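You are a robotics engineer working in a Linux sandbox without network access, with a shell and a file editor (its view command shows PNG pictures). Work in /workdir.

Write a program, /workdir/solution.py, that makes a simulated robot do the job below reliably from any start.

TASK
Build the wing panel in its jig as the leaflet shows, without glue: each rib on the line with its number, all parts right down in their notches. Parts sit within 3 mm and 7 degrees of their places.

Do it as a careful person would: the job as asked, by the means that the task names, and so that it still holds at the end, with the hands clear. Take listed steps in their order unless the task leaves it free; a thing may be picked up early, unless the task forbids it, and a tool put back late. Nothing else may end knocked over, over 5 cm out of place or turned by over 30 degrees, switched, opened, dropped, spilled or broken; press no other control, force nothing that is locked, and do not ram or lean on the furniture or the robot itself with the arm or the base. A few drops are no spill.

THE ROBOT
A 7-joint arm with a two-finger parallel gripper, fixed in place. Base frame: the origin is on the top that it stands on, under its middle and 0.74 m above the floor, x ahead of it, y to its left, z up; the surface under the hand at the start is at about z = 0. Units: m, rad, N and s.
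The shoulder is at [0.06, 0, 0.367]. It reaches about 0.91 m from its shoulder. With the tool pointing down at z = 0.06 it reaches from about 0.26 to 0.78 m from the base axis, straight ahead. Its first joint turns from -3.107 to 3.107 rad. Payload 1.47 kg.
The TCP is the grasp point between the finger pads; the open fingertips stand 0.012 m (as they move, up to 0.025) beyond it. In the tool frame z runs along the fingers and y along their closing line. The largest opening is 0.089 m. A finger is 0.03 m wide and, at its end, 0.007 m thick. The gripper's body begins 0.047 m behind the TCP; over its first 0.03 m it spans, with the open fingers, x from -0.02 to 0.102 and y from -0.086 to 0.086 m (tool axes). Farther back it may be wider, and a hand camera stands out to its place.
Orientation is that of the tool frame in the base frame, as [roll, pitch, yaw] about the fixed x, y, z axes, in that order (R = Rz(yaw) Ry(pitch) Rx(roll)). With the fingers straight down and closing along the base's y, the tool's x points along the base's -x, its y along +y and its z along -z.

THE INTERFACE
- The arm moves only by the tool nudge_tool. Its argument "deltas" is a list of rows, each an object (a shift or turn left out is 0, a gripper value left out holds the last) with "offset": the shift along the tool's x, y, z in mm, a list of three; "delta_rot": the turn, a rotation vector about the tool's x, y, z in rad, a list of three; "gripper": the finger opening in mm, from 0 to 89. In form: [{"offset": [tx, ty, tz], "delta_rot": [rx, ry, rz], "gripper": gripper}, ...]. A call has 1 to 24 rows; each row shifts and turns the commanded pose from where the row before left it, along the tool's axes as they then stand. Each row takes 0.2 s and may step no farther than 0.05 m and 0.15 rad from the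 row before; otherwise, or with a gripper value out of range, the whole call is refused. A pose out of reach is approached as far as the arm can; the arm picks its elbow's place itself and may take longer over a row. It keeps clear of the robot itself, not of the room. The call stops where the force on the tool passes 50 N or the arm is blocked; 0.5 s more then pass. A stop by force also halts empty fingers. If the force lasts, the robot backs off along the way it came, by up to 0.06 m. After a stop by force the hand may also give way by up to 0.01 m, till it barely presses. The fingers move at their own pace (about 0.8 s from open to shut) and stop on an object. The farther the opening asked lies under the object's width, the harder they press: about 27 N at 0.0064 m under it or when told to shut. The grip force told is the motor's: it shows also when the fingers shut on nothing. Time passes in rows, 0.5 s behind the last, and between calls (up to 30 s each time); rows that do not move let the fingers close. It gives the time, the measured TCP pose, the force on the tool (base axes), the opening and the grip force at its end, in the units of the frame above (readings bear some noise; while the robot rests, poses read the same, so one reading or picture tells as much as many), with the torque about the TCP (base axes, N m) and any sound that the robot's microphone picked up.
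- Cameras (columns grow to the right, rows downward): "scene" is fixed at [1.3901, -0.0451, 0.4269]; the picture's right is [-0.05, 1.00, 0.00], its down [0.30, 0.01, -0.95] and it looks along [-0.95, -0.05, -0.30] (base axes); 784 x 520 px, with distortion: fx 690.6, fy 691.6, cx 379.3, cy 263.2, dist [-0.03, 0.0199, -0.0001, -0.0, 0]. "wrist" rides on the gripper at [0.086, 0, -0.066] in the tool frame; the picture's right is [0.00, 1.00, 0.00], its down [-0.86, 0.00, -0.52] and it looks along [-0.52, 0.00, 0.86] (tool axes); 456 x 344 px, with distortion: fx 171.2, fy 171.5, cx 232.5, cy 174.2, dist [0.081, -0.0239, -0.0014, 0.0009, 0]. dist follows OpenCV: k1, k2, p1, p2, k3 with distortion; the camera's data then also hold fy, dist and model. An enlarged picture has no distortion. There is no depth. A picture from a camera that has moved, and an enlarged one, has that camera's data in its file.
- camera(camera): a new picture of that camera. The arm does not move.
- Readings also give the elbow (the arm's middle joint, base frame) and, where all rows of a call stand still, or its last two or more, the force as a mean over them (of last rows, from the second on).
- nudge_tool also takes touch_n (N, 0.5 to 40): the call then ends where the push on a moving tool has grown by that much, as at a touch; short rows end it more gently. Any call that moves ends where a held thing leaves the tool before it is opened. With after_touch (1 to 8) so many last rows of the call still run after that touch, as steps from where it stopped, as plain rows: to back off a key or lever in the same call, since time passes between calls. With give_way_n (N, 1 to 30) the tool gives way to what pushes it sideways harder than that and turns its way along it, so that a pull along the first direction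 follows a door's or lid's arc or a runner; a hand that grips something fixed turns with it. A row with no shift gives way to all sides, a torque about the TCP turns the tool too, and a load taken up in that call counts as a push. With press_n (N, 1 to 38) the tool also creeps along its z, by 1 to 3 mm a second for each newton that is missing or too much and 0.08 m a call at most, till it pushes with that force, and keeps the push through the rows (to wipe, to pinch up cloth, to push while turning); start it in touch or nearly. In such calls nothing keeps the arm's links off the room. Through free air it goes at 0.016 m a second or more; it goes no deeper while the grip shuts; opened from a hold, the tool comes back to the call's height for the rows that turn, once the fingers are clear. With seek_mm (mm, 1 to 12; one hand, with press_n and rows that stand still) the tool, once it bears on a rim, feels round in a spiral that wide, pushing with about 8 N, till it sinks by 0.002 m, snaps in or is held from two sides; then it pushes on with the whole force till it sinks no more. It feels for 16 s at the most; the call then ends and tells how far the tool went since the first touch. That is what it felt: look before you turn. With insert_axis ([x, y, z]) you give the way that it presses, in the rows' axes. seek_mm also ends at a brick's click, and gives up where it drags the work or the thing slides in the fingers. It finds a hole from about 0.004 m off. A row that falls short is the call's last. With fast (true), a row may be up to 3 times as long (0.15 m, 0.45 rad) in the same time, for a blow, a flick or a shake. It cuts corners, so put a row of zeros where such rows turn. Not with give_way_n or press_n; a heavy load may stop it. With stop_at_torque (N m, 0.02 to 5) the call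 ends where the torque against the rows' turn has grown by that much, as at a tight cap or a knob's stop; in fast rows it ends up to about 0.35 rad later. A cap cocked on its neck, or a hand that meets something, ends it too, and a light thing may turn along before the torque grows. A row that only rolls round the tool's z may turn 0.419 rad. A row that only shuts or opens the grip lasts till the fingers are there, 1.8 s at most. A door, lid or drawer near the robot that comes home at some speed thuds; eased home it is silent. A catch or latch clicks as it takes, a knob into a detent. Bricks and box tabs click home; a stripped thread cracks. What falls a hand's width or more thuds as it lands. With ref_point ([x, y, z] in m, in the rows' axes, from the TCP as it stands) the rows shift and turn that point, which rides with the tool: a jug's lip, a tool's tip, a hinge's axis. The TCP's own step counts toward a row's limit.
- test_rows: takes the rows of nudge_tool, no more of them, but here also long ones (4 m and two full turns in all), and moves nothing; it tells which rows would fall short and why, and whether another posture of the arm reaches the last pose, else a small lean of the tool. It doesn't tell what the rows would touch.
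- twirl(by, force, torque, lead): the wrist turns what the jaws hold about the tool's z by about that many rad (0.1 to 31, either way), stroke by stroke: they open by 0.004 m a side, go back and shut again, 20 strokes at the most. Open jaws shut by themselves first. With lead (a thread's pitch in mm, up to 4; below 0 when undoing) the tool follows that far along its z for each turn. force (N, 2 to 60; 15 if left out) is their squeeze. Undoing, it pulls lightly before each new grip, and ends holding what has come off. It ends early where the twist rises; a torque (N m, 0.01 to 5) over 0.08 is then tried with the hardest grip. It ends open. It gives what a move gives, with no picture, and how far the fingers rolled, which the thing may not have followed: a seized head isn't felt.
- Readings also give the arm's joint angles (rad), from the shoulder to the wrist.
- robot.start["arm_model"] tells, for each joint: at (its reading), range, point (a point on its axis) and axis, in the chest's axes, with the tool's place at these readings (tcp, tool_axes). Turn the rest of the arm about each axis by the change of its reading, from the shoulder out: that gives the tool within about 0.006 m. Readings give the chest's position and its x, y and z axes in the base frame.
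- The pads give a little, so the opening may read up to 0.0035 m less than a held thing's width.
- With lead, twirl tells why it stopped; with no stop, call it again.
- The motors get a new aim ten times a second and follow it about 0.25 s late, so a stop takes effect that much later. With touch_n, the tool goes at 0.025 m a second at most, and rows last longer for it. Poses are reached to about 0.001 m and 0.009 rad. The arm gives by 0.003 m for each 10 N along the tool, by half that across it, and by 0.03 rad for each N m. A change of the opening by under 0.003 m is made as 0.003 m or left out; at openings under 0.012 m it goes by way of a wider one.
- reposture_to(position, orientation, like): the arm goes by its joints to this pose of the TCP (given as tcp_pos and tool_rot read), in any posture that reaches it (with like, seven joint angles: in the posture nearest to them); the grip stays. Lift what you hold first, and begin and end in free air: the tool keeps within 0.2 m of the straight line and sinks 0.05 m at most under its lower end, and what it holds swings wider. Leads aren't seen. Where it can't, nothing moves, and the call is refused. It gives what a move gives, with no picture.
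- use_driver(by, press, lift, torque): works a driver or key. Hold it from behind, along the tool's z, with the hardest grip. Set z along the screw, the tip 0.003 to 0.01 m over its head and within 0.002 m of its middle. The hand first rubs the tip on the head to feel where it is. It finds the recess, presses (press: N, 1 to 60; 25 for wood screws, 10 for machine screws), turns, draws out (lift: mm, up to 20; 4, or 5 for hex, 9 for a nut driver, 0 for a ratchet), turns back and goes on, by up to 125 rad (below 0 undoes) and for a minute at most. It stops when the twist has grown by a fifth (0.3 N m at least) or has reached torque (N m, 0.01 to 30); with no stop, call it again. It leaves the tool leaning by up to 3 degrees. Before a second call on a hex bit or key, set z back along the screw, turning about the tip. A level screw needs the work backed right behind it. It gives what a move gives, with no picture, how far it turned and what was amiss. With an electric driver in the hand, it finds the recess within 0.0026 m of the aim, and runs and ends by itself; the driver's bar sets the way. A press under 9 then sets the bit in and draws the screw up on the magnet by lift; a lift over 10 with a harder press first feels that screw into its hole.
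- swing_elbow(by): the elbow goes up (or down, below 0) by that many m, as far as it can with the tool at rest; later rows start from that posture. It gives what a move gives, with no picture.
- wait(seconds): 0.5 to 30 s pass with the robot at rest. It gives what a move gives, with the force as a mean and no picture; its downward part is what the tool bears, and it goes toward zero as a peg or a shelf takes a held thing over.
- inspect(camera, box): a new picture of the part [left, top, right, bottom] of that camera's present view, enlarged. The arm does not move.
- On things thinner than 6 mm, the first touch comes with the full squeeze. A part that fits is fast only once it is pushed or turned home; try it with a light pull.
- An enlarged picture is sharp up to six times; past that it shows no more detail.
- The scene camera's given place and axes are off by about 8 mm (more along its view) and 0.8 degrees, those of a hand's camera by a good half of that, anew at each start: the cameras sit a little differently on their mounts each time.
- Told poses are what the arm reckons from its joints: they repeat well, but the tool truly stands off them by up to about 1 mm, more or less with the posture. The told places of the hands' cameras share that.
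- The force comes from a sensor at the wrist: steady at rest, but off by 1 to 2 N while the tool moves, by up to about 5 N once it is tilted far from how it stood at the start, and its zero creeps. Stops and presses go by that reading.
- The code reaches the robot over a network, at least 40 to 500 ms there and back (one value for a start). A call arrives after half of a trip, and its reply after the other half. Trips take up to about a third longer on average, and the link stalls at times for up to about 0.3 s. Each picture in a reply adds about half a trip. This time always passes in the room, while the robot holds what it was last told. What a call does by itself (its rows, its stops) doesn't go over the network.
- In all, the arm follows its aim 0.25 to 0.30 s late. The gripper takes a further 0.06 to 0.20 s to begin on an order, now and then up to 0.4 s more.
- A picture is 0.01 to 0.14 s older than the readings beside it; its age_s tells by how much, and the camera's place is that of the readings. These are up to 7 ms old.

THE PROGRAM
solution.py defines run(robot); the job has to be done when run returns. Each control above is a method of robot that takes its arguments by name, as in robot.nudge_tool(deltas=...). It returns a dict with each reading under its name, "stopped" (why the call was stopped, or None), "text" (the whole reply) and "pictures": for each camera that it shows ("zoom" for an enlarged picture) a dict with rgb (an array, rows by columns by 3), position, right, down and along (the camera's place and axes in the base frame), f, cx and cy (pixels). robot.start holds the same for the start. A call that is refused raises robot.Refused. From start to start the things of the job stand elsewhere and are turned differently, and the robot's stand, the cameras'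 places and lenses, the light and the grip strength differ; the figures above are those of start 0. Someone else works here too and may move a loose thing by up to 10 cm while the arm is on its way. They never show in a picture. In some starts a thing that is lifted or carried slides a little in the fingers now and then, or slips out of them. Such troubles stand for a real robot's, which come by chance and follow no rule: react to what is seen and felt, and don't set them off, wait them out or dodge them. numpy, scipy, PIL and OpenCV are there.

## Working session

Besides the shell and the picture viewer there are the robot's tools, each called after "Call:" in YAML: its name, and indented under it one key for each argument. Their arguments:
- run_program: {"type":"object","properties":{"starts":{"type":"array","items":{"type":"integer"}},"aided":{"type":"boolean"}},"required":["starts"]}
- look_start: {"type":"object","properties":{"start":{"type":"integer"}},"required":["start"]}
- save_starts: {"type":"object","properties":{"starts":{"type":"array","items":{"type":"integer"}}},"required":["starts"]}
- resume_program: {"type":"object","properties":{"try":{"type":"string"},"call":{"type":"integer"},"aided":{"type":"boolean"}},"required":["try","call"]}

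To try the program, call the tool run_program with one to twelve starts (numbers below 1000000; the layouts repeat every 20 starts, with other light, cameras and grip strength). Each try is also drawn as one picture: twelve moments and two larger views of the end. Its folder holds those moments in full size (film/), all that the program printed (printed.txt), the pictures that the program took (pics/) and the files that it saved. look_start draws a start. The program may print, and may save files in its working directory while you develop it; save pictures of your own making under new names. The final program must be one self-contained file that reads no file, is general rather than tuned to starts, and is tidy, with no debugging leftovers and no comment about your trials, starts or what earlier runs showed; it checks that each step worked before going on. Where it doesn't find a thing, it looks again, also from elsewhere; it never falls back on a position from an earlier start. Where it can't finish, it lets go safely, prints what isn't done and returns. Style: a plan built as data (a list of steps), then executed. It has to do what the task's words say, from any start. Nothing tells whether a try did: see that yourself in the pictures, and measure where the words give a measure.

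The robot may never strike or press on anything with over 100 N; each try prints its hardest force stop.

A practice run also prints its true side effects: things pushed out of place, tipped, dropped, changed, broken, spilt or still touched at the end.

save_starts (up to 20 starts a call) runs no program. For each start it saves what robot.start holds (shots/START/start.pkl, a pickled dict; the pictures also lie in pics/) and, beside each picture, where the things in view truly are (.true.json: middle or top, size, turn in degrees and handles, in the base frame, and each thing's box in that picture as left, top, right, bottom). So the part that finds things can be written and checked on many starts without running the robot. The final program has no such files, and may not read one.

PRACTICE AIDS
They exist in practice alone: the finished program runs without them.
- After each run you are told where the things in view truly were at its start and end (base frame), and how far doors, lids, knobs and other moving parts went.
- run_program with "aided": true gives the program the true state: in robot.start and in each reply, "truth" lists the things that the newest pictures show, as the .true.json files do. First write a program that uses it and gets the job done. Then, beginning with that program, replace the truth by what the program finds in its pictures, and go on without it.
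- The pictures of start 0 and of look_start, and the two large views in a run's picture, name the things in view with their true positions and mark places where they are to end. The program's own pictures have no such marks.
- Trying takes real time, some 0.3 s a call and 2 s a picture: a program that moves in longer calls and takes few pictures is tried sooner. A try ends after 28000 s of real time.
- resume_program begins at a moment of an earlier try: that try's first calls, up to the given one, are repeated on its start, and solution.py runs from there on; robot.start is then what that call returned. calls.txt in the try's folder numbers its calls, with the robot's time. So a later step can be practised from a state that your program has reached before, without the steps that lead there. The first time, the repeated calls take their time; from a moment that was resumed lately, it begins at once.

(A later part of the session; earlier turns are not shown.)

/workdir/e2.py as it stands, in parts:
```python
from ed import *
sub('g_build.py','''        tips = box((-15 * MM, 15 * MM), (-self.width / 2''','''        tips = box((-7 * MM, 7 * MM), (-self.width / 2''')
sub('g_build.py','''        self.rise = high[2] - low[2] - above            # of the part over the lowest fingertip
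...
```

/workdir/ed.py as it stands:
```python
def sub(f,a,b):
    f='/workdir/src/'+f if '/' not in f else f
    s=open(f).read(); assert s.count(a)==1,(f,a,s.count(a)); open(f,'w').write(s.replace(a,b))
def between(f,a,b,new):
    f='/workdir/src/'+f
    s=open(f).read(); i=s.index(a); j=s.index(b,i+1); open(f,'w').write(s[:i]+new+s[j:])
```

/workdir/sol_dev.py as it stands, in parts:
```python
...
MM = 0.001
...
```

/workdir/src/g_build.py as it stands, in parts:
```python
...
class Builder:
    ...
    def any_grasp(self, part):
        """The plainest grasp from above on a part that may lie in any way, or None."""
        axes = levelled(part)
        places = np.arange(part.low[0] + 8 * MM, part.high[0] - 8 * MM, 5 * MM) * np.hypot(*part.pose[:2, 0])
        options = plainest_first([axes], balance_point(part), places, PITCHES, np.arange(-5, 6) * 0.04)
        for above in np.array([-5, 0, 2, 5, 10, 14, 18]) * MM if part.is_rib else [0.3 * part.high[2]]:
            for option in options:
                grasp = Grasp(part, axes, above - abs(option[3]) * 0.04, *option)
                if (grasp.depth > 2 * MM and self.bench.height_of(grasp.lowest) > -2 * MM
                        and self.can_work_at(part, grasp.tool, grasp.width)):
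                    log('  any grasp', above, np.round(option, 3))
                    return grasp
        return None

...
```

```bash
cd /workdir && cat src/b_vision.py src/d_cal.py src/e_find.py
```

```text
# ---------------------------------------------------------------- pictures

class Camera:
    """One of the robot's cameras, with what has been learnt about it."""

    def __init__(self, name, picture):
        self.name = name
        self.lens = picture
        self.mount = np.eye(4)      # from its told pose to its true one
        self.gains = np.ones(3)     # make the plan's paper grey

    def box_round(self, told, points):
        """The part of the view that holds these points, from that told pose."""
        local = carry(inverse(told @ self.mount), points)
        ahead = local[:, :2] / np.maximum(local[:, 2:], 0.01)
        square = np.minimum(np.sum(ahead ** 2, 1, keepdims=True), 3)
        k1, k2 = self.lens.get('dist', (0, 0))[:2]
        pixels = (ahead * (1 + k1 * square + k2 * square ** 2) * self.lens['f']
                  + (self.lens['cx'], self.lens['cy']))
        size = np.array(self.lens['rgb'].shape[1::-1])
        low, high = np.clip(pixels.min(0), 0, size), np.clip(pixels.max(0), 0, size)
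        half = size * np.clip(np.max((high - low) / size), 1 / 6, 1) / 2
        middle = np.clip((low + high) / 2, half, size - half)
        return [int(round(value)) for value in (*(middle - half), *(middle + half))]


def told_pose(picture):
    pose = frame(picture['position'])
    axes = np.column_stack([picture[name] for name in ('right', 'down', 'along')])
    pose[:3, :3] = Rotation.from_matrix(axes).as_matrix()
    return pose


def likeness(rgb, colour):
    """How much each white-balanced pixel looks like wood, red or blue, from 0 to 1."""
    red, green, blue = np.moveaxis(rgb / (rgb.sum(-1, keepdims=True) + 20), -1, 0)
    if colour == 'wood':
        value = (np.minimum(red - blue, 2.5 * (green - blue) - 0.3 * (red - green)) - 0.025) / 0.06
    elif colour == 'red':
        value = (red - green - np.abs(green - blue) * 1.5 - 0.05) / 0.1
    else:
        value = (blue - red - 0.012) / 0.05
    return np.clip(value, 0, 1)


class Shot:
    """An undistorted picture, with the gripper as it stood then."""

    def __init__(self, camera, picture, tool, opening):
        self.camera = camera
        self.told = told_pose(picture)
        self.f = picture['f']
        self.centre = np.array([picture['cx'], picture['cy']])
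        self.raw = np.asarray(picture['rgb'], np.float32)
        self.size = np.array(self.raw.shape[1::-1])
        self.gripper = (hand(opening), tool)

    @property
    def pose(self):
        return self.told @ self.camera.mount

    @property
    def rgb(self):
        return self.raw * self.camera.gains.astype(np.float32)

    def project(self, points):
        """Pixels of the points, and their depths."""
        local = carry(inverse(self.pose), points)
        depth = np.maximum(local[..., 2], 1e-3)
        return local[..., :2] / depth[..., None] * self.f + self.centre, depth

    def on_level(self, pixels, height):
        """Where the rays of these pixels meet the level at that height."""
        rays = np.c_[(pixels - self.centre) / self.f, np.ones(len(pixels))] @ self.pose[:3, :3].T
        return self.pose[:3, 3] + rays * ((height - self.pose[2, 3]) / rays[:, 2:])

    def grid(self, height, pitch):
        """Points on the level at that height, round the middle of the picture."""
        x, y = self.on_level(self.size[None] / 2, height)[0, :2]
        offsets = np.arange(-0.35, 0.35, pitch)
        return np.dstack(np.broadcast_arrays(x + offsets, y + offsets[:, None], height))

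    def within(self, pixels, margin=0):
        return np.all((pixels >= margin) & (pixels <= self.size - 1 - margin), axis=-1)

    def mask(self, shape, pose):
        """The pixels that the shape covers."""
        mask = np.zeros(self.size[::-1], np.uint8)
        for corners in shape.solids:
            pixels = np.clip(self.project(carry(pose, corners))[0], -20000, 20000)
            outline = cv2.convexHull((pixels * 16).round().astype(np.int32))
            cv2.fillConvexPoly(mask, outline, 1, shift=4)
        return mask > 0


def sample(image, pixels):
    return cv2.remap(image, pixels.astype(np.float32), None, cv2.INTER_LINEAR)


class Edges:
    """Where a shot shows the edges of a shape that is thought to be at a pose.

    Each edge point that is found gives a plane through the camera in which
    that point of the shape has to lie.
    """

    def __init__(self, shot, shape, pose, reach, others=()):
        self.shot = shot
        eye = carry(inverse(pose), shot.pose[:3, 3])
        sight = unit(eye - shape.points)
        facing = np.einsum('nfi,ni->nf', shape.normals, sight)
        outline = facing.prod(1) <= 0
        crease = (facing.min(1) > 0.15) & (np.prod(shape.normals, 1).sum(1) < 0.5)
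        fine = reach <= 1.5 * MM and shape.colour == 'wood'
        pixels, depth = shot.project(carry(pose, shape.points))
        chosen = np.flatnonzero((outline | (crease & fine)) & shot.within(pixels, 4)
                                & (np.abs(np.sum(sight * shape.tangents, 1)) < 0.94))
        outward = unit(shape.normals[chosen].sum(1))
        beside = carry(pose, shape.points[chosen] + 0.1 * MM * outward)
        ray = unit(beside - shot.pose[:3, 3])
        aside = beside + 2.5 * MM * unit(np.cross(ray, np.cross(outward @ pose[:3, :3].T, ray)))
        hidden, backed = np.zeros((2, len(chosen)), bool)
        for other, place in [(shape, pose), shot.gripper, *others]:
            hidden |= other.cuts(place, beside, shot.pose[None, :3, 3])
            if other.colour == shape.colour:
                backed |= other.cuts(place, beside, beside + 0.15 * ray)
                if place is not pose:       # a close neighbour shades the edge
                    backed |= other.cuts(place, aside - 0.05 * ray, aside + 0.05 * ray)
        clear = outline[chosen] & ~backed
        keep = ~hidden & (clear | fine)
        chosen, clear, outward = chosen[keep], clear[keep], outward[keep]

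        points, pixels = shape.points[chosen], pixels[chosen]
        along = unit(shot.project(carry(pose, points + MM * shape.tangents[chosen]))[0] - pixels)
        across = along[:, ::-1] * (1, -1)
        out = shot.project(carry(pose, points + 0.1 * MM * outward))[0] - pixels
        across *= np.where(np.sum(out * across, 1) < 0, -1, 1)[:, None]
        pixel_size = depth[chosen] / shot.f
        shift, found = self.trace(shape.colour, pixels, along, across, clear,
                                  reach / pixel_size + 1)

        met = found & (np.abs(shift) < 0.3 * MM / pixel_size + 0.8)
        self.expected = np.array([clear.sum(), (~clear).sum()])
        self.met = np.array([met[clear].sum(), met[~clear].sum()])
        seen = (pixels + shift[:, None] * across - shot.centre) / shot.f
        self.planes = unit(np.c_[across, -np.sum(across * seen, 1)])[found]
        self.points = points[found]
        self.noise = 0.15 * MM + 0.4 * pixel_size[found] + 0.2 * reach
        self.worth = min(1, 12 / max(found.sum(), 1))      # neighbouring points err alike

    def trace(self, colour, pixels, along, across, clear, reach):
        """Searches across each edge; gives the shift in pixels and whether it was found."""
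        if not len(pixels):
            return np.zeros(0), np.zeros(0, bool)
        span = int(min(reach.max(), 60)) + 4
        shifts = np.arange(-span, span + 1)
        tracks = pixels[:, None] + shifts[:, None] * across[:, None]
        rgb = self.shot.rgb
        colours = np.mean([sample(rgb, tracks + side * along[:, None]) for side in (-1, 0, 1)], 0)
        slope = np.linalg.norm(ndimage.gaussian_filter1d(colours, 0.7, axis=1, order=1), axis=2)
        contrast = slope / (np.linalg.norm(colours, axis=2) + 40)
        like = likeness(colours, colour)
        inside = np.maximum(np.roll(like, 1, 1), np.roll(like, 2, 1))
        outside = np.minimum(np.roll(like, -2, 1), np.roll(like, -3, 1))
        peak = (slope >= np.roll(slope, 1, 1)) & (slope > np.roll(slope, -1, 1))
        merit = np.where(clear[:, None], (inside - outside > 0.4) * np.sqrt(contrast),
                         (inside > 0.5) * (contrast > 0.03) * contrast)
        merit *= peak * (np.abs(shifts) <= np.minimum(reach, span - 4)[:, None])
        merit *= self.shot.within(tracks, 3) * np.exp(-(shifts / reach[:, None]) ** 2)
        rows, best = np.arange(len(pixels)), merit.argmax(1)
        before, top, after = (slope[rows, (best + i) % len(shifts)] for i in (-1, 0, 1))
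        fraction = (after - before) / np.maximum(2 * (2 * top - before - after), 1e-6)
        return shifts[best] + np.clip(fraction, -0.5, 0.5), merit[rows, best] > 0


def adjust(pose, prior, spread, edges, camera=None, rounds=4):
    """The pose that best explains the edges, given a prior pose and its spread.

    With a camera, its mount is improved as well. Every shot may be off by a
    little on its own, as the arm's told pose is.
    """
    shots = list(dict.fromkeys(found.shot for found in edges))
    slack = np.zeros((len(shots), 6))
    mount_spread = np.array([0.015] * 6 if camera else [1e-7] * 6)
    stiffness = np.r_[spread, mount_spread, ([0.3 * MM] * 3 + [0.001] * 3) * len(shots)] ** -2.0
    for remaining in range(rounds, 0, -1):
        mount = step_between(np.eye(4), camera.mount) if camera else np.zeros(6)
        matrix = np.diag(stiffness)
        pull = -stiffness * np.r_[-step_between(pose, prior), mount, slack.ravel()]
        for found in edges:
            index = shots.index(found.shot)
            to_camera = inverse(stepped(found.shot.pose, slack[index])) @ pose
            seen = carry(to_camera, found.points)
            misses = np.sum(seen * found.planes, 1)
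            normals = found.planes @ to_camera[:3, :3]
            by_camera = -np.c_[found.planes, np.cross(seen, found.planes)]
            slopes = np.c_[normals, np.cross(found.points, normals),
                           by_camera * (found.shot.camera is camera), by_camera]
            weights = found.worth / (found.noise ** 2 + (misses / max(remaining - 3, 1) ** 2) ** 2)
            columns = np.r_[:12, 12 + 6 * index:18 + 6 * index]
            matrix[np.ix_(columns, columns)] += slopes.T @ (slopes * weights[:, None])
            pull[columns] -= slopes.T @ (misses * weights)
        change = np.linalg.solve(matrix, pull)
        pose = stepped(pose, change[:6])
        slack += change[12:].reshape(-1, 6)
        if camera:
            camera.mount = stepped(camera.mount, change[6:12])
    return pose


def fit(shots, shapes, pose, spread, reaches, others=()):
    """Moves shapes that share a pose onto their edges in the shots, from coarse to fine."""
    prior = pose
    for reach in reaches:
        edges = [Edges(shot, shape, pose, reach * MM, others) for shot in shots for shape in shapes]
        pose = adjust(pose, prior, spread, edges)
    return pose, [Edges(shot, shape, pose, MM, others) for shot in shots for shape in shapes]


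def agreement(edges, inner=0.0):
    """The share of the outline that was seen where it should be; edges against the shape's
    own colour count by the given weight."""
    met, expected = (sum(getattr(found, name) @ (1, inner) for found in edges)
                     for name in ('met', 'expected'))
    return met / max(expected, 20)


def best_shift(shot, shape, pose, reach):
    """The pose shifted across the view to where the shape's colour matches best."""
    depth = shot.project(pose[:3, 3])[1]
    span = int(reach * shot.f / depth)
    drawn = cv2.GaussianBlur(shot.mask(shape, pose).astype(np.float32), (0, 0), span / 15)
    like = np.pad(likeness(shot.rgb, shape.colour), span)
    shift = np.array(cv2.minMaxLoc(cv2.matchTemplate(like, drawn, cv2.TM_CCORR))[3]) - span
    return frame(shot.pose[:3, :2] @ shift * depth / shot.f) @ pose


def spot_jig(shot):
    """The jig's rough pose from the pattern of its red blocks, or None."""
    red = (likeness(shot.rgb, 'red') > 0.5).astype(np.uint8)
    _, _, stats, middles = cv2.connectedComponentsWithStats(red)
    area = stats[1:, cv2.CC_STAT_AREA] * (shot.pose[2, 3] / shot.f / MM) ** 2
    spots = shot.on_level(middles[1:][(area > 12) & (area < 400)][:80], PLAN_HEIGHT + 4 * MM)
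    spots = spots[:, 0] + 1j * spots[:, 1]
    blocks = np.array([complex(*corners.mean(0)[:2]) for corners in BLOCKS.solids])
    most, pose = 10, None
    for a, b in itertools.combinations(blocks, 2):
        if abs(b - a) < 0.24:
            continue
        turns = (spots[None] - spots[:, None]) / (b - a)
        for i, j in np.argwhere(np.abs(np.abs(turns) - 1) < 0.07):
            places = spots[i] + (blocks - a) * turns[i, j]
            misses = np.abs(places[:, None] - spots).min(1)
            votes = np.sum(np.clip(1.5 - misses / (5 * MM), 0, 1))
            if votes > most:
                origin = spots[i] - a * turns[i, j]
                most = votes
                pose = frame((origin.real, origin.imag, PLAN_HEIGHT), (0, 0, np.angle(turns[i, j])))
    return pose


# ---------------------------------------------------------------- calibration

JIG_MARKS = (BLOCKS, LINES)


def balance_white(shot, jig):
    """Sets the camera's gains so that the plan's paper is grey."""
    grid = box(np.linspace(-150, 150, 30), np.linspace(-30, 90, 12), (0,))
    pixels = shot.project(carry(jig, np.array(grid) * MM))[0]
    paper = np.median(sample(shot.raw, pixels[None, shot.within(pixels)])[0], axis=0)
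    shot.camera.gains = paper.mean() / paper


def calibrate(shots, jig, jig_spread):
    """Finds the mount of the shots' camera from the marks on the jig; gives the jig's pose
    and how well its blocks agree with the shots."""
    camera, prior, edges = shots[0].camera, jig, []
    for shot in shots:
        seen = best_shift(shot, BLOCKS, jig, 0.035)
        seen = fit([shot], [BLOCKS], seen, [0.01] * 3 + [0.015] * 3, (7, 5, 3))[0]
        edges += fit([shot], JIG_MARKS, seen, [0.005] * 3 + [0.01] * 3, (3, 2, 1))[1]
        jig = adjust(jig, prior, jig_spread, edges, camera, rounds=10)
    for reach in (2, 1, 1):
        edges = [Edges(shot, shape, jig, reach * MM) for shot in shots for shape in JIG_MARKS]
        jig = adjust(jig, prior, jig_spread, edges, camera)
    return jig, agreement(edges[::2])


# ---------------------------------------------------------------- finding parts

LOOSE = np.array([0.01, 0.01, 0.01, 0.05, 0.05, 0.1])     # spread of a pose that is barely known
SHOVED = np.array([0.01, 0.01, 0.0003, 0.02, 0.002, 0.1])  # and of a part that has been knocked
STRIP_LEVEL = 0.018
WIDE_REACHES = (6, 4, 2.5, 1.5, 1)


def ends_of(part, pose):
    return carry(pose, [(x, *part.middle[1:]) for x in (part.low[0], part.high[0])])


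def unexplained(shot, known):
    """The shot's likeness to wood, less a half; zero where known things are in the picture."""
    covered = np.any([shot.mask(*thing) for thing in (shot.gripper, *known)], axis=0)
    return np.where(covered, 0, likeness(shot.rgb, 'wood') - 0.5)


def strips(shot, known):
    """The two ends of each straight strip of wood that the known things do not explain."""
    wood = ndimage.binary_opening(unexplained(shot, known) > 0, np.ones((2, 2)))
    level = shot.grid(STRIP_LEVEL, MM)
    wood = sample(wood.astype(np.float32), shot.project(level)[0]) > 0.5
    patches, count = ndimage.label(cv2.dilate(wood.astype(np.uint8), np.ones((11, 11))))
    headings = np.radians(np.arange(0, 180, 0.5))
    sideways = np.array([-np.sin(headings), np.cos(headings), 0 * headings])
    found = []
    for patch in range(1, count + 1):
        points = level[wood & (patches == patch)]
        for _ in range(12):
            if not 200 < len(points) < 40000:
                break
            points_mean = points.mean(0)
            bins = ((points[::3] - points_mean) @ sideways / MM + 1000).astype(int)
            votes = ndimage.gaussian_filter1d(
                np.array([np.bincount(column, minlength=2000) for column in bins.T], float), 4)
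            turn, offset = np.unravel_index(votes.argmax(), votes.shape)
            aside = np.abs((points - points_mean) @ sideways[:, turn] - (offset - 999.5) * MM)
            band, points = points[aside < 13 * MM], points[aside > 15 * MM]
            axis = np.cross(sideways[:, turn], (0, 0, 1))
            band = band[np.argsort(band @ axis)]
            run = max(np.split(band, np.flatnonzero(np.diff(band @ axis) > 22 * MM) + 1), key=len)
            ends = run.mean(0) + np.outer((run[[0, -1]] - run.mean(0)) @ axis, axis)
            if np.linalg.norm(ends[1] - ends[0]) > 0.07:
                found.append(ends)
    return found


def traced_on(shot, ends):
    """The strip drawn out at both ends as far as the shot shows wood, known or not."""
    wood = likeness(shot.rgb, 'wood')
    steps = np.arange(0, 0.26, MM)[:, None]
    farthest = []
    for end, outward in zip(ends, unit(ends - ends[::-1])):
        line = end + steps * outward
        bare = sample(wood, shot.project(line)[0][None])[0] < 0.5
        farthest.append(line[ndimage.binary_opening(bare, np.ones(8)).argmax()])
    return np.array(farthest)


def readings_of(shot, ends):
    """The strip's ends as found, and also as traced on if known things may hide its true ends."""
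    whole = traced_on(shot, ends)
    readings = [ends, whole] if np.linalg.norm(whole - ends) > 0.012 else [ends]
    return [reading for reading in readings if wholly_seen(shot, reading)]


def wholly_seen(shot, ends):
    """Whether the shot shows a little more than the strip at both of its ends."""
    beyond = ends + 6 * MM * unit(ends - ends[::-1])
    pixels = shot.project(beyond)[0]
    return (shot.within(pixels).all()
            and not sample(shot.mask(*shot.gripper).astype(np.float32), pixels[None]).any())


def still_there(shot, part):
    """Whether the shot shows wood where the part was last seen."""
    mask = shot.mask(part.shape, part.pose) & ~shot.mask(*shot.gripper)
    return likeness(shot.rgb, 'wood')[mask].sum() > 0.5 * max(mask.sum(), 100)


def guesses(shot, ends, parts):
    """For each way in which one of the parts could lie along the strip: the part, and poses
    at several heights that all look like the strip in the shot."""
    span = ends[1] - ends[0]
    pixel = shot.project(ends.mean(0)[None])[0]
    for part in parts:
        if abs(part.length - np.linalg.norm(span)) > 0.12 * part.length:
            continue
        aslant = [45, 135, 225, 315] if part.is_rib else [115, 140, 165, 195]
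        rolls = np.radians([0, 90, 180, 270] + aslant)
        for turn, roll in [(0, 0)] if part.is_spar else itertools.product((0, np.pi), rolls):
            turned = (frame(turn=(0, 0, np.arctan2(span[1], span[0]) + turn))
                      @ frame(turn=(roll, 0, 0)) @ frame(-part.middle))
            half_height = carry(turned, part.shape.corners)[:, 2].max()
            yield part, [frame(shot.on_level(pixel, floor + half_height)[0]) @ turned
                         for floor in np.arange(0, 0.043, 0.006)]


class Evidence:
    """The wood in some shots that the known things do not explain."""

    def __init__(self, shots, known):
        self.shots, self.known = shots, known
        self.wood = [(shot, unexplained(shot, known)) for shot in shots]

    def covered(self, part, pose):
        return sum(wood[shot.mask(part.shape, pose)].sum() for shot, wood in self.wood)

    def likeliest(self, part, poses):
        return max(poses, key=functools.partial(self.covered, part))

    def slid(self, part, pose):
        """The pose, shifted along the part to where it covers the most."""
        return self.likeliest(part, [pose @ frame((shift * MM, 0, 0)) for shift in range(-18, 19, 3)])

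    def best_fit(self, starts, reaches):
        """Fits each of the starts (part, pose); gives the best part, its pose and its edges."""
        fits = [(part, *fit(self.shots, [part.shape], pose, LOOSE, reaches, self.known))
                for part, pose in starts]
        covers = np.array([self.covered(part, pose) for part, pose, _ in fits])
        merits = covers / max(covers.max(), 1) + [agreement(edges, inner=1) + 0.02 * pose[2, 2]
                                                  for _, pose, edges in fits]
        log('      ', *(f'| {fits[i][0].name} {covers[i]:.0f} {agreement(fits[i][2]):.2f} {agreement(fits[i][2], 1):.2f} {np.round(fits[i][1][2, :3], 2)} {np.degrees(heading_of(fits[i][1])):.0f}' for i in np.argsort(-merits)[:3]))
        return fits[merits.argmax()]

    def best_match(self, options):
        """The best of the options (part, poses): the part, its pose and how well it agrees."""
        starts = [(part, self.slid(part, self.likeliest(part, poses))) for part, poses in options]
        part, pose, edges = self.best_fit(starts, WIDE_REACHES)
        if agreement(edges) < 0.85:         # it may lean a little more or less
            starts = [(part, rolled(part, pose, roll)) for roll in (0, -0.35, 0.35)]
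            part, pose, edges = self.best_fit(starts, WIDE_REACHES)
        return part, pose, min(agreement(edges), agreement(edges, inner=1))


def one_of_each(parts):
    return list({id(part.shape): part for part in reversed(parts)}.values())


def rolled(part, pose, roll):
    return pose @ frame(part.middle, (roll, 0, 0)) @ frame(-part.middle)


def upright_if_square(part, pose):
    """A spar is the same on each of its four sides: takes the lowest as its underside."""
    sides = range(4 if part.is_spar else 1)
    return max((rolled(part, pose, side * np.pi / 2) for side in sides), key=lambda pose: pose[2, 2])
```

```bash
cd /workdir && cat src/f_bench.py src/dev_log.py src/dev_drop.py mk.sh mkgap.sh mkdrop.sh mkstrips.sh mkres.py tmp/pre.py sm.py
```

```text
# ---------------------------------------------------------------- keeping track of things

LOOKING_HEIGHT = 0.16       # of the TCP
TIPPING_PLACE = np.array([0.45, 0.10, 0.28])    # where the hand has room to turn past level
LEAFLET_LINE = 0.14         # beyond this y of the jig's frame the hand keeps high


def room_round(part, pose, margin=0.015):
    return carry(pose, box(*zip(part.low - margin, part.high + margin)))


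def apart(part, pose, other):
    """How far the part's corners are, at the most, from where they are in another pose."""
    corners = part.shape.corners
    return np.linalg.norm(carry(pose, corners) - carry(other, corners), axis=1).max()


def bare_bench(shot, jig, part):
    """A grid of points on the bench's level, and how far the bare bench reaches round each.

    Bare bench has the colour that surrounds the jig, and is all of a piece with it.
    """
    level = shot.grid(0, 2 * MM)
    pixels = shot.project(level)[0]
    seen = shot.within(pixels, 2)
    rgb = cv2.GaussianBlur(shot.rgb, (0, 0), 1.2)
    hue = sample(rgb / (rgb.sum(-1, keepdims=True) + 1), pixels)
    x, y = np.moveaxis(carry(inverse(jig), level)[..., :2], -1, 0)
    outside = np.maximum(np.abs(x) - RIM.corners[:, 0].max(), RIM.corners[:, 1].min() - y)
    surround = seen & (outside > 4 * MM) & (outside < 24 * MM) & (y < 0.1)
    if surround.sum() < 200:
        return level, np.zeros(seen.shape)
    bare = np.linalg.norm(hue - np.median(hue[surround], axis=0), axis=2) < 0.02
    itself = ndimage.binary_dilation(shot.mask(part.shape, part.pose), iterations=4)
    bare |= sample(itself.astype(np.float32), pixels) > 0.5
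    pieces = ndimage.label(ndimage.median_filter(bare, 3) & seen)[0]
    bare = (pieces > 0) & np.isin(pieces, pieces[surround])
    return level, ndimage.distance_transform_edt(np.pad(bare, 1))[1:-1, 1:-1] * 2 * MM


def bare_spots(shot, jig, part):
    """Poses in easy reach where the bench has room for the part and for the fingers."""
    level, room = bare_bench(shot, jig, part)
    line = np.outer(np.linspace(-0.5, 0.5, 15) * part.length, (1, 0, 0))
    out = np.linalg.norm((level - SHOULDER)[..., :2], axis=2)
    usable = (room > 0.04) & (out > 0.27) & (out < 0.68) & (level[..., 0] > 0.24)
    spots = []
    for middle in level[::5, ::5][usable[::5, ::5]]:
        for turn in (0.5, 0.35, 0.65, 0.2, 0.8):
            spot = frame(middle, (0, 0, bearing_of(middle) + turn * np.pi))
            cells = (carry(spot, line) - level[0, 0])[:, 1::-1].T / (2 * MM)
            if ndimage.map_coordinates(room, cells, order=0).min() > 0.03:
                spots.append(spot)
    return spots


class Bench:
    """Finds the jig and the parts, and remembers where they are."""

    def __init__(self, arm, parts):
        self.arm, self.parts = arm, parts
        self.jig = None
        self.scene_usable = False

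    def known(self, but=None):
        """The shapes and poses of the wooden things whose places are known."""
        return [(RIM, self.jig)] + [(part.shape, part.pose) for part in self.parts
                                    if part.pose is not None and part is not but]

    def seat_of(self, part):
        return self.jig @ part.seat

    def height_of(self, point):
        """How high a point is over the plan or, beside the board, over the bench."""
        place = carry(inverse(self.jig), point)[:2]
        over_plan = np.all((place > RIM.corners.min(0)[:2]) & (place < RIM.corners.max(0)[:2]))
        return point[2] - over_plan * self.jig[2, 3]

    def find_jig(self):
        arm = self.arm
        arm.go(arm.lifted_to(0.40))
        arm.raise_elbow((0.45, -0.08, 0.40), 0)
        for x, y in ((0.45, -0.15), (0.45, 0.15), (0.35, -0.35), (0.55, -0.3), (0.35, 0.35)):
            arm.go(drawn_into_reach(pointing_down((x, y, 0.38), 0)), opening=0)
            shot = arm.shoot(arm.wrist, box((x - 0.3, x + 0.23), (y - 0.3, y + 0.3), (0,)))
            self.jig = spot_jig(shot)
            if self.jig is not None:
                balance_white(shot, self.jig)
                return
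        raise Trouble('the jig is nowhere to be seen')

    def measure_jig(self):
        """Views the jig from several sides, for its pose and for the cameras' mounts."""
        arm, shots = self.arm, []
        board = carry(self.jig, np.array(box((-210, 210), (-85, 155), (0,))) * MM)
        for turn, far, lean in ((0, 0.32, 0), (-1, 0.32, 0), (-1, 0.13, 0), (-0.5, 0.13, 0),
                                     (-0.5, 0.22, 0.4), (-0.5, 0.22, -0.4), (-0.5, 0.30, 0)):
            toward = pointing_down(carry(self.jig, (0, 0.02, 0)), heading_of(self.jig) + turn * np.pi)
            arm.go(drawn_into_reach(toward @ frame(turn=(lean, 0, 0)) @ frame((0, 0, -far))))
            shots.append(arm.shoot(arm.wrist, board))
        jig, agreed = calibrate(shots, self.jig, [0.03, 0.03, MM, 0.001, 0.001, 0.05])
        if agreed < 0.6:
            raise Trouble('the views of the jig do not agree')
        self.jig = jig
        shot = arm.shoot(arm.scene, board)
        balance_white(shot, jig)
        self.scene_usable = calibrate([shot], jig, [1e-6] * 6)[1] > 0.6
        log('jig', np.round(step_between(np.eye(4), self.jig), 4), round(agreed, 2), self.scene_usable)

    def from_afar(self, points):
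        """The scene camera's picture of the points, if it can be relied on."""
        return [self.arm.shoot(self.arm.scene, points)] if self.scene_usable else []

    def straighten_arm(self):
        """Goes back to the plain posture if the elbow has wandered or the wrist has flipped."""
        arm = self.arm
        if abs(arm.joints[2]) > 0.45 or abs(arm.joints[4]) > 1.3:
            place = (*carry(self.jig, (0, -0.2, 0))[:2], 0.2)
            with contextlib.suppress(Trouble):
                arm.travel(frame(place - arm.aim[:3, 3]) @ arm.aim, 0.2)
            arm.raise_elbow(place, heading_of(self.jig) - np.pi / 2)

    def look_down(self, points, height=LOOKING_HEIGHT, aside=(0, 0, 0)):
        """Brings the hand camera over the points, with the hand turned away from the leaflet."""
        self.straighten_arm()
        arm, forward = self.arm, -self.jig[:3, 1]
        depth = np.ptp(points @ forward)
        height = max(height, depth / 0.95 - 0.04)
        eye = (points.min(0) + points.max(0)) / 2 + aside
        eye = eye + forward * max(depth / 2 - 0.2 * (height + 0.04), 0)
        tcp = eye - forward * arm.wrist_on_tool[0, 3]
        pose = pointing_down((*tcp[:2], height), np.arctan2(forward[1], forward[0]))
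        arm.travel(drawn_into_reach(pose), LOOKING_HEIGHT)

    def close_ups(self, ends, half_width=0.03):
        """Pictures of a strip from one side and from straight above; a long one in two halves."""
        along = unit((ends[1] - ends[0]) * (1, 1, 0))
        across = np.cross(along, (0, 0, 1))
        if abs(across @ self.jig[:3, 1]) > 0.7:
            across *= -np.sign(across @ self.jig[:3, 1])
        else:
            across *= np.sign(across @ (self.jig[:3, 3] - ends[0]))
        pieces = np.linspace(*ends, 3 if np.linalg.norm(ends[1] - ends[0]) > 0.2 else 2)
        around = [np.array([end + 0.018 * a * along + half_width * b * across
                            for end in piece for a in (-1, 1) for b in (-1, 1)])
                  for piece in zip(pieces, pieces[1:])]
        shots = []
        for aside in (0.1, 0):
            self.look_down(np.vstack(around), aside=aside * across)
            shots += [self.arm.shoot(self.arm.wrist, points) for points in around]
        return shots

    def is_vacant(self, part, pose):
        """Whether no other part is known to lie there."""
        points = np.linspace(*ends_of(part, pose), 9)
        return all(shape.holds(carry(inverse(place), points), MM).mean() < 0.5
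                   for shape, place in self.known(but=part))

    def follow_neighbours(self, ends, shots):
        """Corrects the poses of loose parts beside a strip, which may have knocked them."""
        line = np.linspace(*ends, 9)
        for part in self.parts:
            if part.done or part.pose is None:
                continue
            if part.shape.holds(carry(inverse(part.pose), line), 0.02).any():
                (_, before), (pose, after) = (
                    fit(shots, [part.shape], part.pose, SHOVED, reaches, self.known(but=part))
                    for reaches in ((), (8, 5, 3, 1.5, 1)))
                log('  neighbour', part.name, round(agreement(before, inner=1), 2), round(agreement(after, inner=1), 2), np.round(step_between(part.pose, pose) / MM, 1))
                if agreement(after, inner=1) > agreement(before, inner=1) + 0.1:
                    part.pose = pose

    def search_round(self, x, y, height):
        """Finds the parts that lie near a place in the jig's frame and are not known there."""
        area = carry(self.jig, box((x - 0.24, x + 0.24), (y - 0.17, y + 0.17), (0,)))
        self.look_down(area, height)
        overview, shots = self.arm.shoot(self.arm.wrist, area), []
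        for strip in strips(overview, self.known()):
            middle = carry(inverse(self.jig), strip.mean(0))
            if abs(middle[0] - x) > 0.18 or middle[1] > LEAFLET_LINE:
                continue
            loose = [part for part in self.parts if part.pose is None
                     or not (part.done or part.is_spar or still_there(overview, part))]
            options = []
            for reading in readings_of(overview, strip):
                if more := list(guesses(overview, reading, one_of_each(loose))):
                    options, ends = options + more, reading
            if options:
                if not shots or not all(wholly_seen(shot, ends) for shot in shots):
                    shots = self.close_ups(ends)
                self.follow_neighbours(ends, shots)
                part, pose, agreed = Evidence(shots, self.known()).best_match(options)
                log('  identify', np.round(ends.mean(0), 3), part.name, round(agreed, 2))
                if agreed > 0.65 and self.is_vacant(part, pose):
                    part.pose = upright_if_square(part, pose)

    def search(self, part):
        """Looks over the bench until the part is found, and notes the others on the way."""
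        if part.left_at is not None:
            self.search_round(*carry(inverse(self.jig), part.left_at)[:2], 0.26)
            if part.pose is None:           # in its seat, it may not stand out from the others
                self.look_for(part, self.seat_of(part))
        for shift, height in ((0, 0.30), (-0.12, 0.28), (0.1, 0.24)):
            if part.pose is not None:
                return
            for x, y in ((0, -0.09), (-0.28, -0.01), (0.28, -0.03)):
                if any(other.pose is None for other in self.parts):
                    self.search_round(x, y + shift, height)
        if part.pose is None:
            for other in self.parts:        # one of them may have been mistaken for it
                other.pose = other.pose if other.done else None
            raise Trouble(f'the {part.name} is nowhere to be seen')

    def clear_spot(self, part):
        """A pose on the bare bench, in easy reach, with room for the part and the fingers."""
        spots = []
        for x, y in ((0.28, -0.14), (0, -0.2), (-0.25, -0.15)):
            area = carry(self.jig, box((x - 0.24, x + 0.24), (y - 0.17, y + 0.17), (0,)))
            self.look_down(area, 0.30)
            spots += bare_spots(self.arm.shoot(self.arm.wrist, area), self.jig, part)
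            if spots:
                return min(spots, key=lambda spot: np.linalg.norm(spot[:2, 3] - TIPPING_PLACE[:2]))
        raise Trouble('there is no bare spot on the bench')

    def refit(self, part, pose, shots):
        """Takes the part to be near the pose, if the shots show it there."""
        evidence, starts = Evidence(shots, self.known(but=part)), [pose]
        if not part.is_rib:
            starts.append(evidence.slid(part, pose))
        if part.is_spar:            # it may have come to stand on one corner over a notch, or off it
            starts.append(raised(rolled(part, pose, np.pi / 4), 5 * MM * np.sign(pose[2, 2] - 0.9)))
        _, seen, edges = evidence.best_fit([(part, start) for start in starts], (5, 3, 1.5, 1, 1))
        agreed = agreement([found for found in edges if found.shot.camera is self.arm.wrist])
        log('  refit', part.name, np.round([agreement([e]) for e in edges], 2), np.round(step_between(pose, seen) / MM, 1))
        part.pose = upright_if_square(part, seen) if agreed > 0.7 and self.is_vacant(part, seen) else None

    def look_for(self, part, pose):
        shots = self.close_ups(ends_of(part, pose))
        if apart(part, pose, self.seat_of(part)) < 0.02:
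            shots += self.from_afar(room_round(part, pose))
        self.refit(part, pose, shots)

    def locate(self, part):
        """Takes a fresh look at the part, wherever it has got to."""
        if part.pose is not None:
            self.look_for(part, part.pose)
        if part.pose is None:
            self.search(part)


# ---- development only
import pickle, time
_SHOTS=[];_TRUTH={};_ELB=[];_TEXT=[];_ROBOT=[None];_N=[0]
def log(*a):
    _TEXT.append('[%d] '%_N[0]+' '.join(str(x) for x in a))
_shoot=Arm.shoot
def shoot(self,camera,points=None):
    s=_shoot(self,camera,points)
    _SHOTS.append((_N[0],camera.name,dict(position=s.told[:3,3],right=s.told[:3,0],down=s.told[:3,1],along=s.told[:3,2],f=s.f,cx=s.centre[0],cy=s.centre[1]),self.at,self.opening))
    return s
Arm.shoot=shoot
class _Robot:
    def __init__(s,r): s.r=r;s.start=r.start;s.Refused=r.Refused
    def __getattr__(s,n):
        def call(**k):
            _N[0]+=1
            rep=getattr(s.r,n)(**k)
            if rep.get('truth'): _TRUTH[_N[0]]=rep['truth']
            extra=[l for l in str(rep.get('text','')).split('\n') if 'sound' in l.lower() or 'hear' in l.lower()]
            if 'elbow' in rep: _ELB.append((_N[0],*rep['tcp_pos'],*rep['elbow'],*rep['joint angles'],*rep['wrist_force'],rep['opening'],rep['time_s']))
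            if rep.get('stopped') or extra: log('    ~',n,rep.get('stopped'),extra)
            return rep
        return call
_run=run
_B=[]
_init=Builder.__init__
def _new(self,robot): _init(self,robot);_B.append(self)
Builder.__init__=_new
_FIRST={}
_install=Builder.install
def _inst(self,part):
    try: return _install(self,part)
    finally:
        for p in self.parts:
            if p.pose is not None and not p.done: _FIRST.setdefault(p.name,p.pose)
Builder.install=_inst
def run(robot):
    np.set_printoptions(suppress=True,linewidth=200)
    try: _run(_Robot(robot))
    except Exception as e:
        import traceback;log(traceback.format_exc());print('EXC',repr(e))
    finally:
        b=_B[0]
        open('log.txt','w').write('\n'.join(_TEXT)+'\n')
        pickle.dump(dict(first={p.name:_FIRST.get(p.name) for p in b.parts},truth=_TRUTH,shots=_SHOTS,elb=_ELB,jig=b.bench.jig,cams={c.name:(c.mount,c.gains,{k:v for k,v in c.lens.items()}) for c in (b.arm.wrist,b.arm.scene)},parts={p.name:p.pose for p in b.parts}),open('log.pkl','wb'))


# ---- development only: drops parts on purpose
_DROP=dict(left=None,done=set(),rng=None)
_follow=Arm.follow
def follow(self,poses,opening=None,stride=0.045,**o):
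    if _DROP['left'] is None or not _B[0].holds(): return _follow(self,poses,opening,stride,**o)
    at=self.aim
    for i,p in enumerate(poses):
        d=np.linalg.norm((p-at)[:3,3])
        if d>_DROP['left']:
            mid=stepped(at,step_between(at,p)*_DROP['left']/d);_DROP['left']=None
            _follow(self,list(poses[:i])+[mid],opening,stride,**o)
            _follow(self,[p],self.opening+.009,stride);self.grip(0)
            log('DROPPED at',np.round(mid[:3,3],3));self.stopped='dropped on purpose';return False
        _DROP['left']-=d;at=p
    return _follow(self,poses,opening,stride,**o)
Arm.follow=follow
_seat=Builder.seat
def seat(self,part,grasp):
    if _DROP['rng'] is None: _DROP['rng']=np.random.default_rng(int(abs(self.bench.jig[0,3])*1e7))
    if part.name not in _DROP['done'] and WHICH(part) and _DROP['rng'].random()<SHARE:
        far=np.linalg.norm((self.bench.seat_of(part)-part.pose)[:3,3])
        _DROP['left']=_DROP['rng'].uniform(0.015,far+0.05) if _DROP['rng'].random()<.6 else _DROP['rng'].uniform(.015,.12)
    _DROP['done'].add(part.name)
    try: _seat(self,part,grasp)
    finally: _DROP['left']=None
Builder.seat=seat
cd /workdir; cat src/[a-z]_*.py src/dev_log.py > solution.py; python3 -c "import solution"
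cd /workdir; sh mk.sh; cat >> solution.py <<'EOT'
_seat=Builder.seat;_GAP=set()
def seat(self,part,grasp):
    if part.name in _GAP or part.name=='leading edge' and int(self.bench.jig[0,3]*1e6)%2: return _seat(self,part,grasp)
    _GAP.add(part.name)
    rng=np.random.default_rng(int(abs(self.bench.jig[0,3])*1e7)+len(_GAP))
    self.take(part,grasp)
    self.carry_over(self.bench.jig@frame((0,-rng.uniform(61+part.width*500,76)*MM,-.015))@frame(turn=(0,0,np.pi*(self.taken_from[:3,0]@self.bench.jig[:3,0]<0))))
    self.arm.grip(self.arm.opening+.009);self.arm.grip(0);log('DROPPED at',np.round(self.arm.at[:3,3],3))
    raise Trouble('dropped on purpose')
Builder.seat=seat
def _run(robot): b=Builder(robot);plan=make_plan(b);execute(b,plan[:6])
EOT
python3 -c "import solution"
cd /workdir; sh mk.sh; echo "WHICH=lambda p: $1; SHARE=$2" >> solution.py; cat src/dev_drop.py >> solution.py; python3 -c "import solution"
cd /workdir; sh mkdrop.sh "not p.is_rib" 1.0; cat >> solution.py <<'EOT'
def _run(robot): b=Builder(robot);plan=make_plan(b);execute(b,plan[:6])
EOT
"""mkres.py rundir first_part [count] [extra code file]: a dev solution.py that goes on from a logged state"""
import sys,pickle,base64,os,numpy as np
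os.system('sh mk.sh')
from solution import *
L=pickle.load(open(sys.argv[1]+'/log.pkl','rb'))
first=int(sys.argv[2]);count=int(sys.argv[3]) if len(sys.argv)>3 else 12
k,n,p,tool,o=[s for s in L['shots'] if s[1]=='wrist'][-1]
cams={n:(m,g,{k:(v.shape if k=='rgb' else v) for k,v in lens.items()}) for n,(m,g,lens) in L['cams'].items()}
parts=L.get('first',L['parts'])
st=dict(jig=L['jig'],cams=cams,parts=parts,wot=inverse(tool)@told_pose(p))
extra=open(sys.argv[4]).read() if len(sys.argv)>4 else 'def prelude(b): pass\n'
open('solution.py','a').write(f'''
import base64
LOOK=1
_ST=pickle.loads(base64.b64decode({base64.b64encode(pickle.dumps(st))!r}))
{extra}
def _run(robot):
    lens={{n:dict(c[2],rgb=np.zeros(c[2]['rgb'],np.uint8)) for n,c in _ST['cams'].items()}}
    robot.start=dict(robot.wait(seconds=0.5),pictures=lens)
    b=Builder(robot);a=b.arm;a.wrist_on_tool=_ST['wot']
    for c in (a.wrist,a.scene): c.mount,c.gains=_ST['cams'][c.name][:2]
    b.bench.jig=_ST['jig'];b.bench.scene_usable=True
    for i,p in enumerate(b.parts):
        p.pose=_ST['parts'][p.name] if i>={first} else b.bench.seat_of(p);p.done=i<{first}
    b.built={first}
    prelude(b)
    plan=make_plan(b);execute(b,plan[2+{first}:2+min(12,{first+count})]+plan[-1:]*LOOK)
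''')
def prelude(b):
    for p in b.parts: p.home=_ST['parts'][p.name]
"""sm.py RUNPREFIX: short story of each try"""
import glob,sys,re
for d in sorted(glob.glob(f'runs/{sys.argv[1]}_start*'),key=lambda d:int(d.split('start')[1])):
    out=[]
    for l in open(d+'/log.txt'):
        n,_,t=l.strip().partition(' ');t=t.strip()
        if t.startswith('DROPPED'): out.append('\n   '+n+' '+cur+' DROP z'+t.split()[-1].strip(']'));show=1
        elif t in ('leading edge','lower spar','trailing edge','top spar') or re.fullmatch(r'rib \d',t): cur=t;show=globals().get('show',0)
        elif t.startswith('TROUBLE') and 'purpose' not in t: out.append(('' if show else '\n   '+cur+' ')+n+'!'+t[8:68]);show=1
        elif t.startswith('misfit') and float(t.split()[1])<3 and show: out.append('OK');show=0
        elif t.startswith('roll') and show: out.append('r'+re.sub(r'\s+',' ',t[5:]).replace('.',''))
        elif t.startswith(('push','room','drag','any grasp','JAM','tipped')): out.append(t.split()[0])
        elif t.startswith('over') and (float(t.split()[-1])>2.5 or float(t.split()[-3])<.6): out.append('\n   '+n+t)
    print(d,' '.join(out),'\n   =>',open(d+'/printed.txt').read().strip().split('\n')[-1][:90])
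```

```bash
cd /workdir && ls runs | tail -20 && grep -v ease runs/046*/log.txt | head -80
```

```text
037_start2
038_start11
039_start11
040_start11
041_start11
042_start11
043_start11
044_start36
044_start37
044_start38
044_start39
044_start40
044_start41
044_start42
044_start43
044_start44
044_start54
045_start40
046_start40
047_start39
[1] rib 4
[6]        | rib 4 12464 0.99 0.88 [ 0. -0.  1.] 45
[6]   refit rib 4 [1.   1.   0.98] [ 0.9 -0.4 -0.2 -2.8 -0.1  2.3]
[6]   misfit 1.1
[6] rib 5
[10]        | rib 5 -7506 0.00 0.00 [-0. -0.  1.] 67
[10]   refit rib 5 [0. 0.] [ 0.  0.  0. -0. -0.  0.]
[16]        | rib 5 14852 0.92 0.94 [-0. -1. -0.] -47 | rib 5 13870 0.54 0.52 [ 0.03 -0.75 -0.66] -47 | rib 5 10967 0.33 0.36 [-0.04  1.   -0.01] -41
[16]   identify [0.408 0.007 0.018] rib 5 0.92
[16]   misfit 249.2
[16]   roll -90 [137. -76. -10.]
[16]   drag -0.024999987318204808 [(0, 30, 0), (0, 20, 0)]
[35]        | rib 5 15020 0.92 0.94 [ 0. -1. -0.] -48 | rib 5 13967 0.54 0.51 [ 0.02 -0.76 -0.65] -48 | rib 5 10916 0.37 0.39 [-0.03  1.   -0.01] -43
[35]   identify [0.413 0.019 0.018] rib 5 0.92
[35]   misfit 257.7
[35]   roll -90 [136. -88. -10.]
[35]   any grasp 0.0 [-0.077  0.     0.3    0.   ]
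[39]   hover 0.98 [0.1 0.2 0.  0.  0.2 2. ]
[47]     ~ nudge_tool stopped in row 1: the force on the tool passed its limit at 50 N (the readings are from after the stop); the commanded pose is now the measured one []
[47]   shut 0.0 [-0.3 -0.5 -3.4 -3.6 -5.   0.1] [ 0.  -0.8  3.8]
[49] TROUBLE the fingers did not close on the rib 5
[50] rib 5
[56]        | rib 5 18005 0.90 0.92 [-0. -1. -0.] -52
[56]   refit rib 5 [0.81 0.99] [-0.7  0.4  7.  -1.6 53.4  1.5]
[56]   misfit 265.6
[56]   roll -90 [136. -96. -10.]
[60]   hover 0.9 [ 0.1  0.4 -0.2 -0.   0.3  1.7]
[68]   shut 0.0248 [ 0.1 -0.2 -1.5  1.6 -2.   6.7] [-1.3 -1.1  3.8]
[70]   load 0.5
[74]   tipped 101.0 0.0041
[93]   neighbour top spar 0.02 1.0 [-0.8 -1.4  0.   1.  -0.1 -9. ]
[93]        | rib 6 26 0.90 0.53 [ 0.   -0.16 -0.99] 134 | rib 5 19 0.88 0.52 [ 0.   -0.16 -0.99] 134 | rib 6 -138 0.76 0.48 [ 0.    0.12 -0.99] -46
[93]   identify [0.527 0.042 0.018] rib 6 0.53
[97]        | rib 5 8076 0.99 0.95 [-0. -0.  1.] 106 | rib 6 7867 0.93 0.88 [-0.01 -0.01  1.  ] 105 | rib 5 6516 0.57 0.56 [ 0.03 -0.   -1.  ] 106
[97]   identify [0.433 0.102 0.018] rib 5 0.95
[97]   misfit 266.0
[97]   roll 0 [ 180. -160.    0.]
[97]   grasp [ 0.004 -0.025  0.     0.     0.   ]
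[99]   hover 1.0 [ 0.2  0.1 -0.  -0.1  0.1 -1.2]
[102]   shut 0.0041 [-0.2 -0.7  0.6  4.6 -1.9 -0.9] [0.  0.4 0.9]
[104]   load 0.0
[107]   in hand 0.79 0 0 [ 0.8  0.  -2.6  0.   5.8  0. ]
[109]     ~ nudge_tool stopped in row 14: the force on the tool changed by as much as was asked; the commanded pose now lies on the row's line, as far along as the tool got []
[124]        | rib 5 10948 0.96 0.88 [ 0. -0.  1.] 45
[124]   refit rib 5 [0.99 1.   0.82] [ 0.4 -1.  -0.2  0.1 -3.2  0.4]
[124]   misfit 1.2
[137]   over leading edge 0.92 0.93 0.9
[137]   over lower spar 0.91 0.93 0.8
[137]   over trailing edge 0.94 0.91 1.0
[137]   over rib 1 1.0 0.92 0.5
[137]   over rib 2 0.99 0.96 1.0
[137]   over rib 3 1.0 0.92 1.0
[137]   over rib 4 0.94 0.76 2.6
[137]   over rib 5 0.96 0.83 2.5
```

View /workdir/start0/pics/000_scene.png

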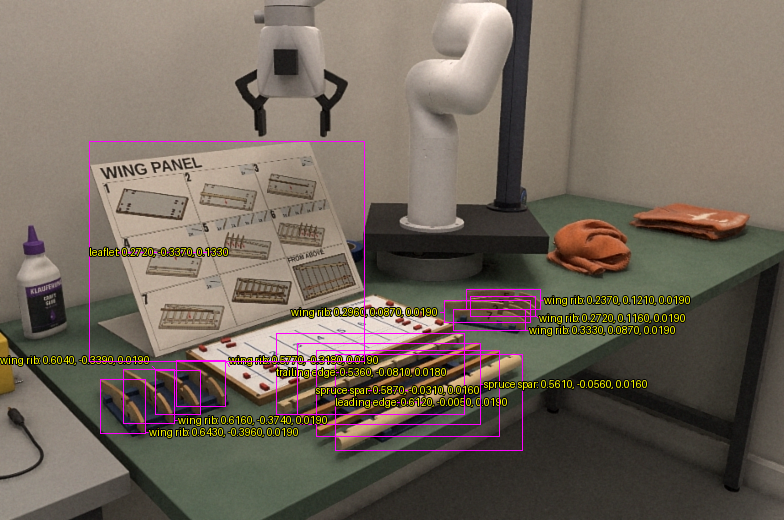

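```bash
cd /workdir && cat v.py; ls runs/046_start40 runs/046_start40/pics | head -60
```

```text
"""v.py run call... : sheet of the shots taken at these calls"""
from off import *
L,S=load_run('runs/'+sys.argv[1])
ks=[k for k in S if int(sys.argv[2])<=k<=int(sys.argv[3])]
ims=[]
for k in ks:
    im=S[k].raw.astype(np.uint8).copy();sc=float(sys.argv[5]) if len(sys.argv)>5 else 1
    im=cv2.resize(im,None,fx=sc*456/im.shape[1],fy=sc*456/im.shape[1],interpolation=cv2.INTER_AREA);cv2.putText(im,str(k),(3,15),0,.5,(255,0,255),1);ims.append(im)
sheet(ims,'tmp/a.png',int(sys.argv[4]) if len(sys.argv)>4 else 3);print(ks)
runs/046_start40:
calls.txt
film
film.png
log.pkl
log.txt
pics
printed.txt
solution.py

runs/046_start40/pics:
462_zoom.json
462_zoom.png
464_zoom.json
464_zoom.png
465_zoom.json
465_zoom.png
467_zoom.json
467_zoom.png
469_zoom.json
469_zoom.png
471_zoom.json
471_zoom.png
473_zoom.json
473_zoom.png
475_zoom.json
475_zoom.png
491_zoom.json
491_zoom.png
493_zoom.json
493_zoom.png
495_zoom.json
495_zoom.png
497_zoom.json
497_zoom.png
499_zoom.json
499_zoom.png
515_zoom.json
515_zoom.png
517_zoom.json
517_zoom.png
519_zoom.json
519_zoom.png
521_zoom.json
521_zoom.png
549_zoom.json
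549_zoom.png
554_zoom.json
554_zoom.png
556_zoom.json
556_zoom.png
558_zoom.json
558_zoom.png
560_zoom.json
560_zoom.png
562_zoom.json
562_zoom.png
569_zoom.json
569_zoom.png
570_zoom.json
```

```bash
cd /workdir && python3 - <<'E'
from ed import *
sub('g_build.py',"grasp.depth > 2 * MM and self.bench","grasp.depth > 2.6 * MM and self.bench")
E
python3 mkres.py runs/044_start40 7 2 tmp/pre.py && python3 - <<'E'
from PIL import Image
import glob
fs=['runs/046_start40/pics/%d_zoom.png'%k for k in (469,473,475,491,495,497)]
ims=[Image.open(f).convert('RGB').resize((456,344)) for f in fs]
W=Image.new('RGB',(456*3,344*2))
for i,m in enumerate(ims): W.paste(m,(456*(i%3),344*(i//3)))
W.save('tmp/a.png')
E
```

```text
(no output)
```

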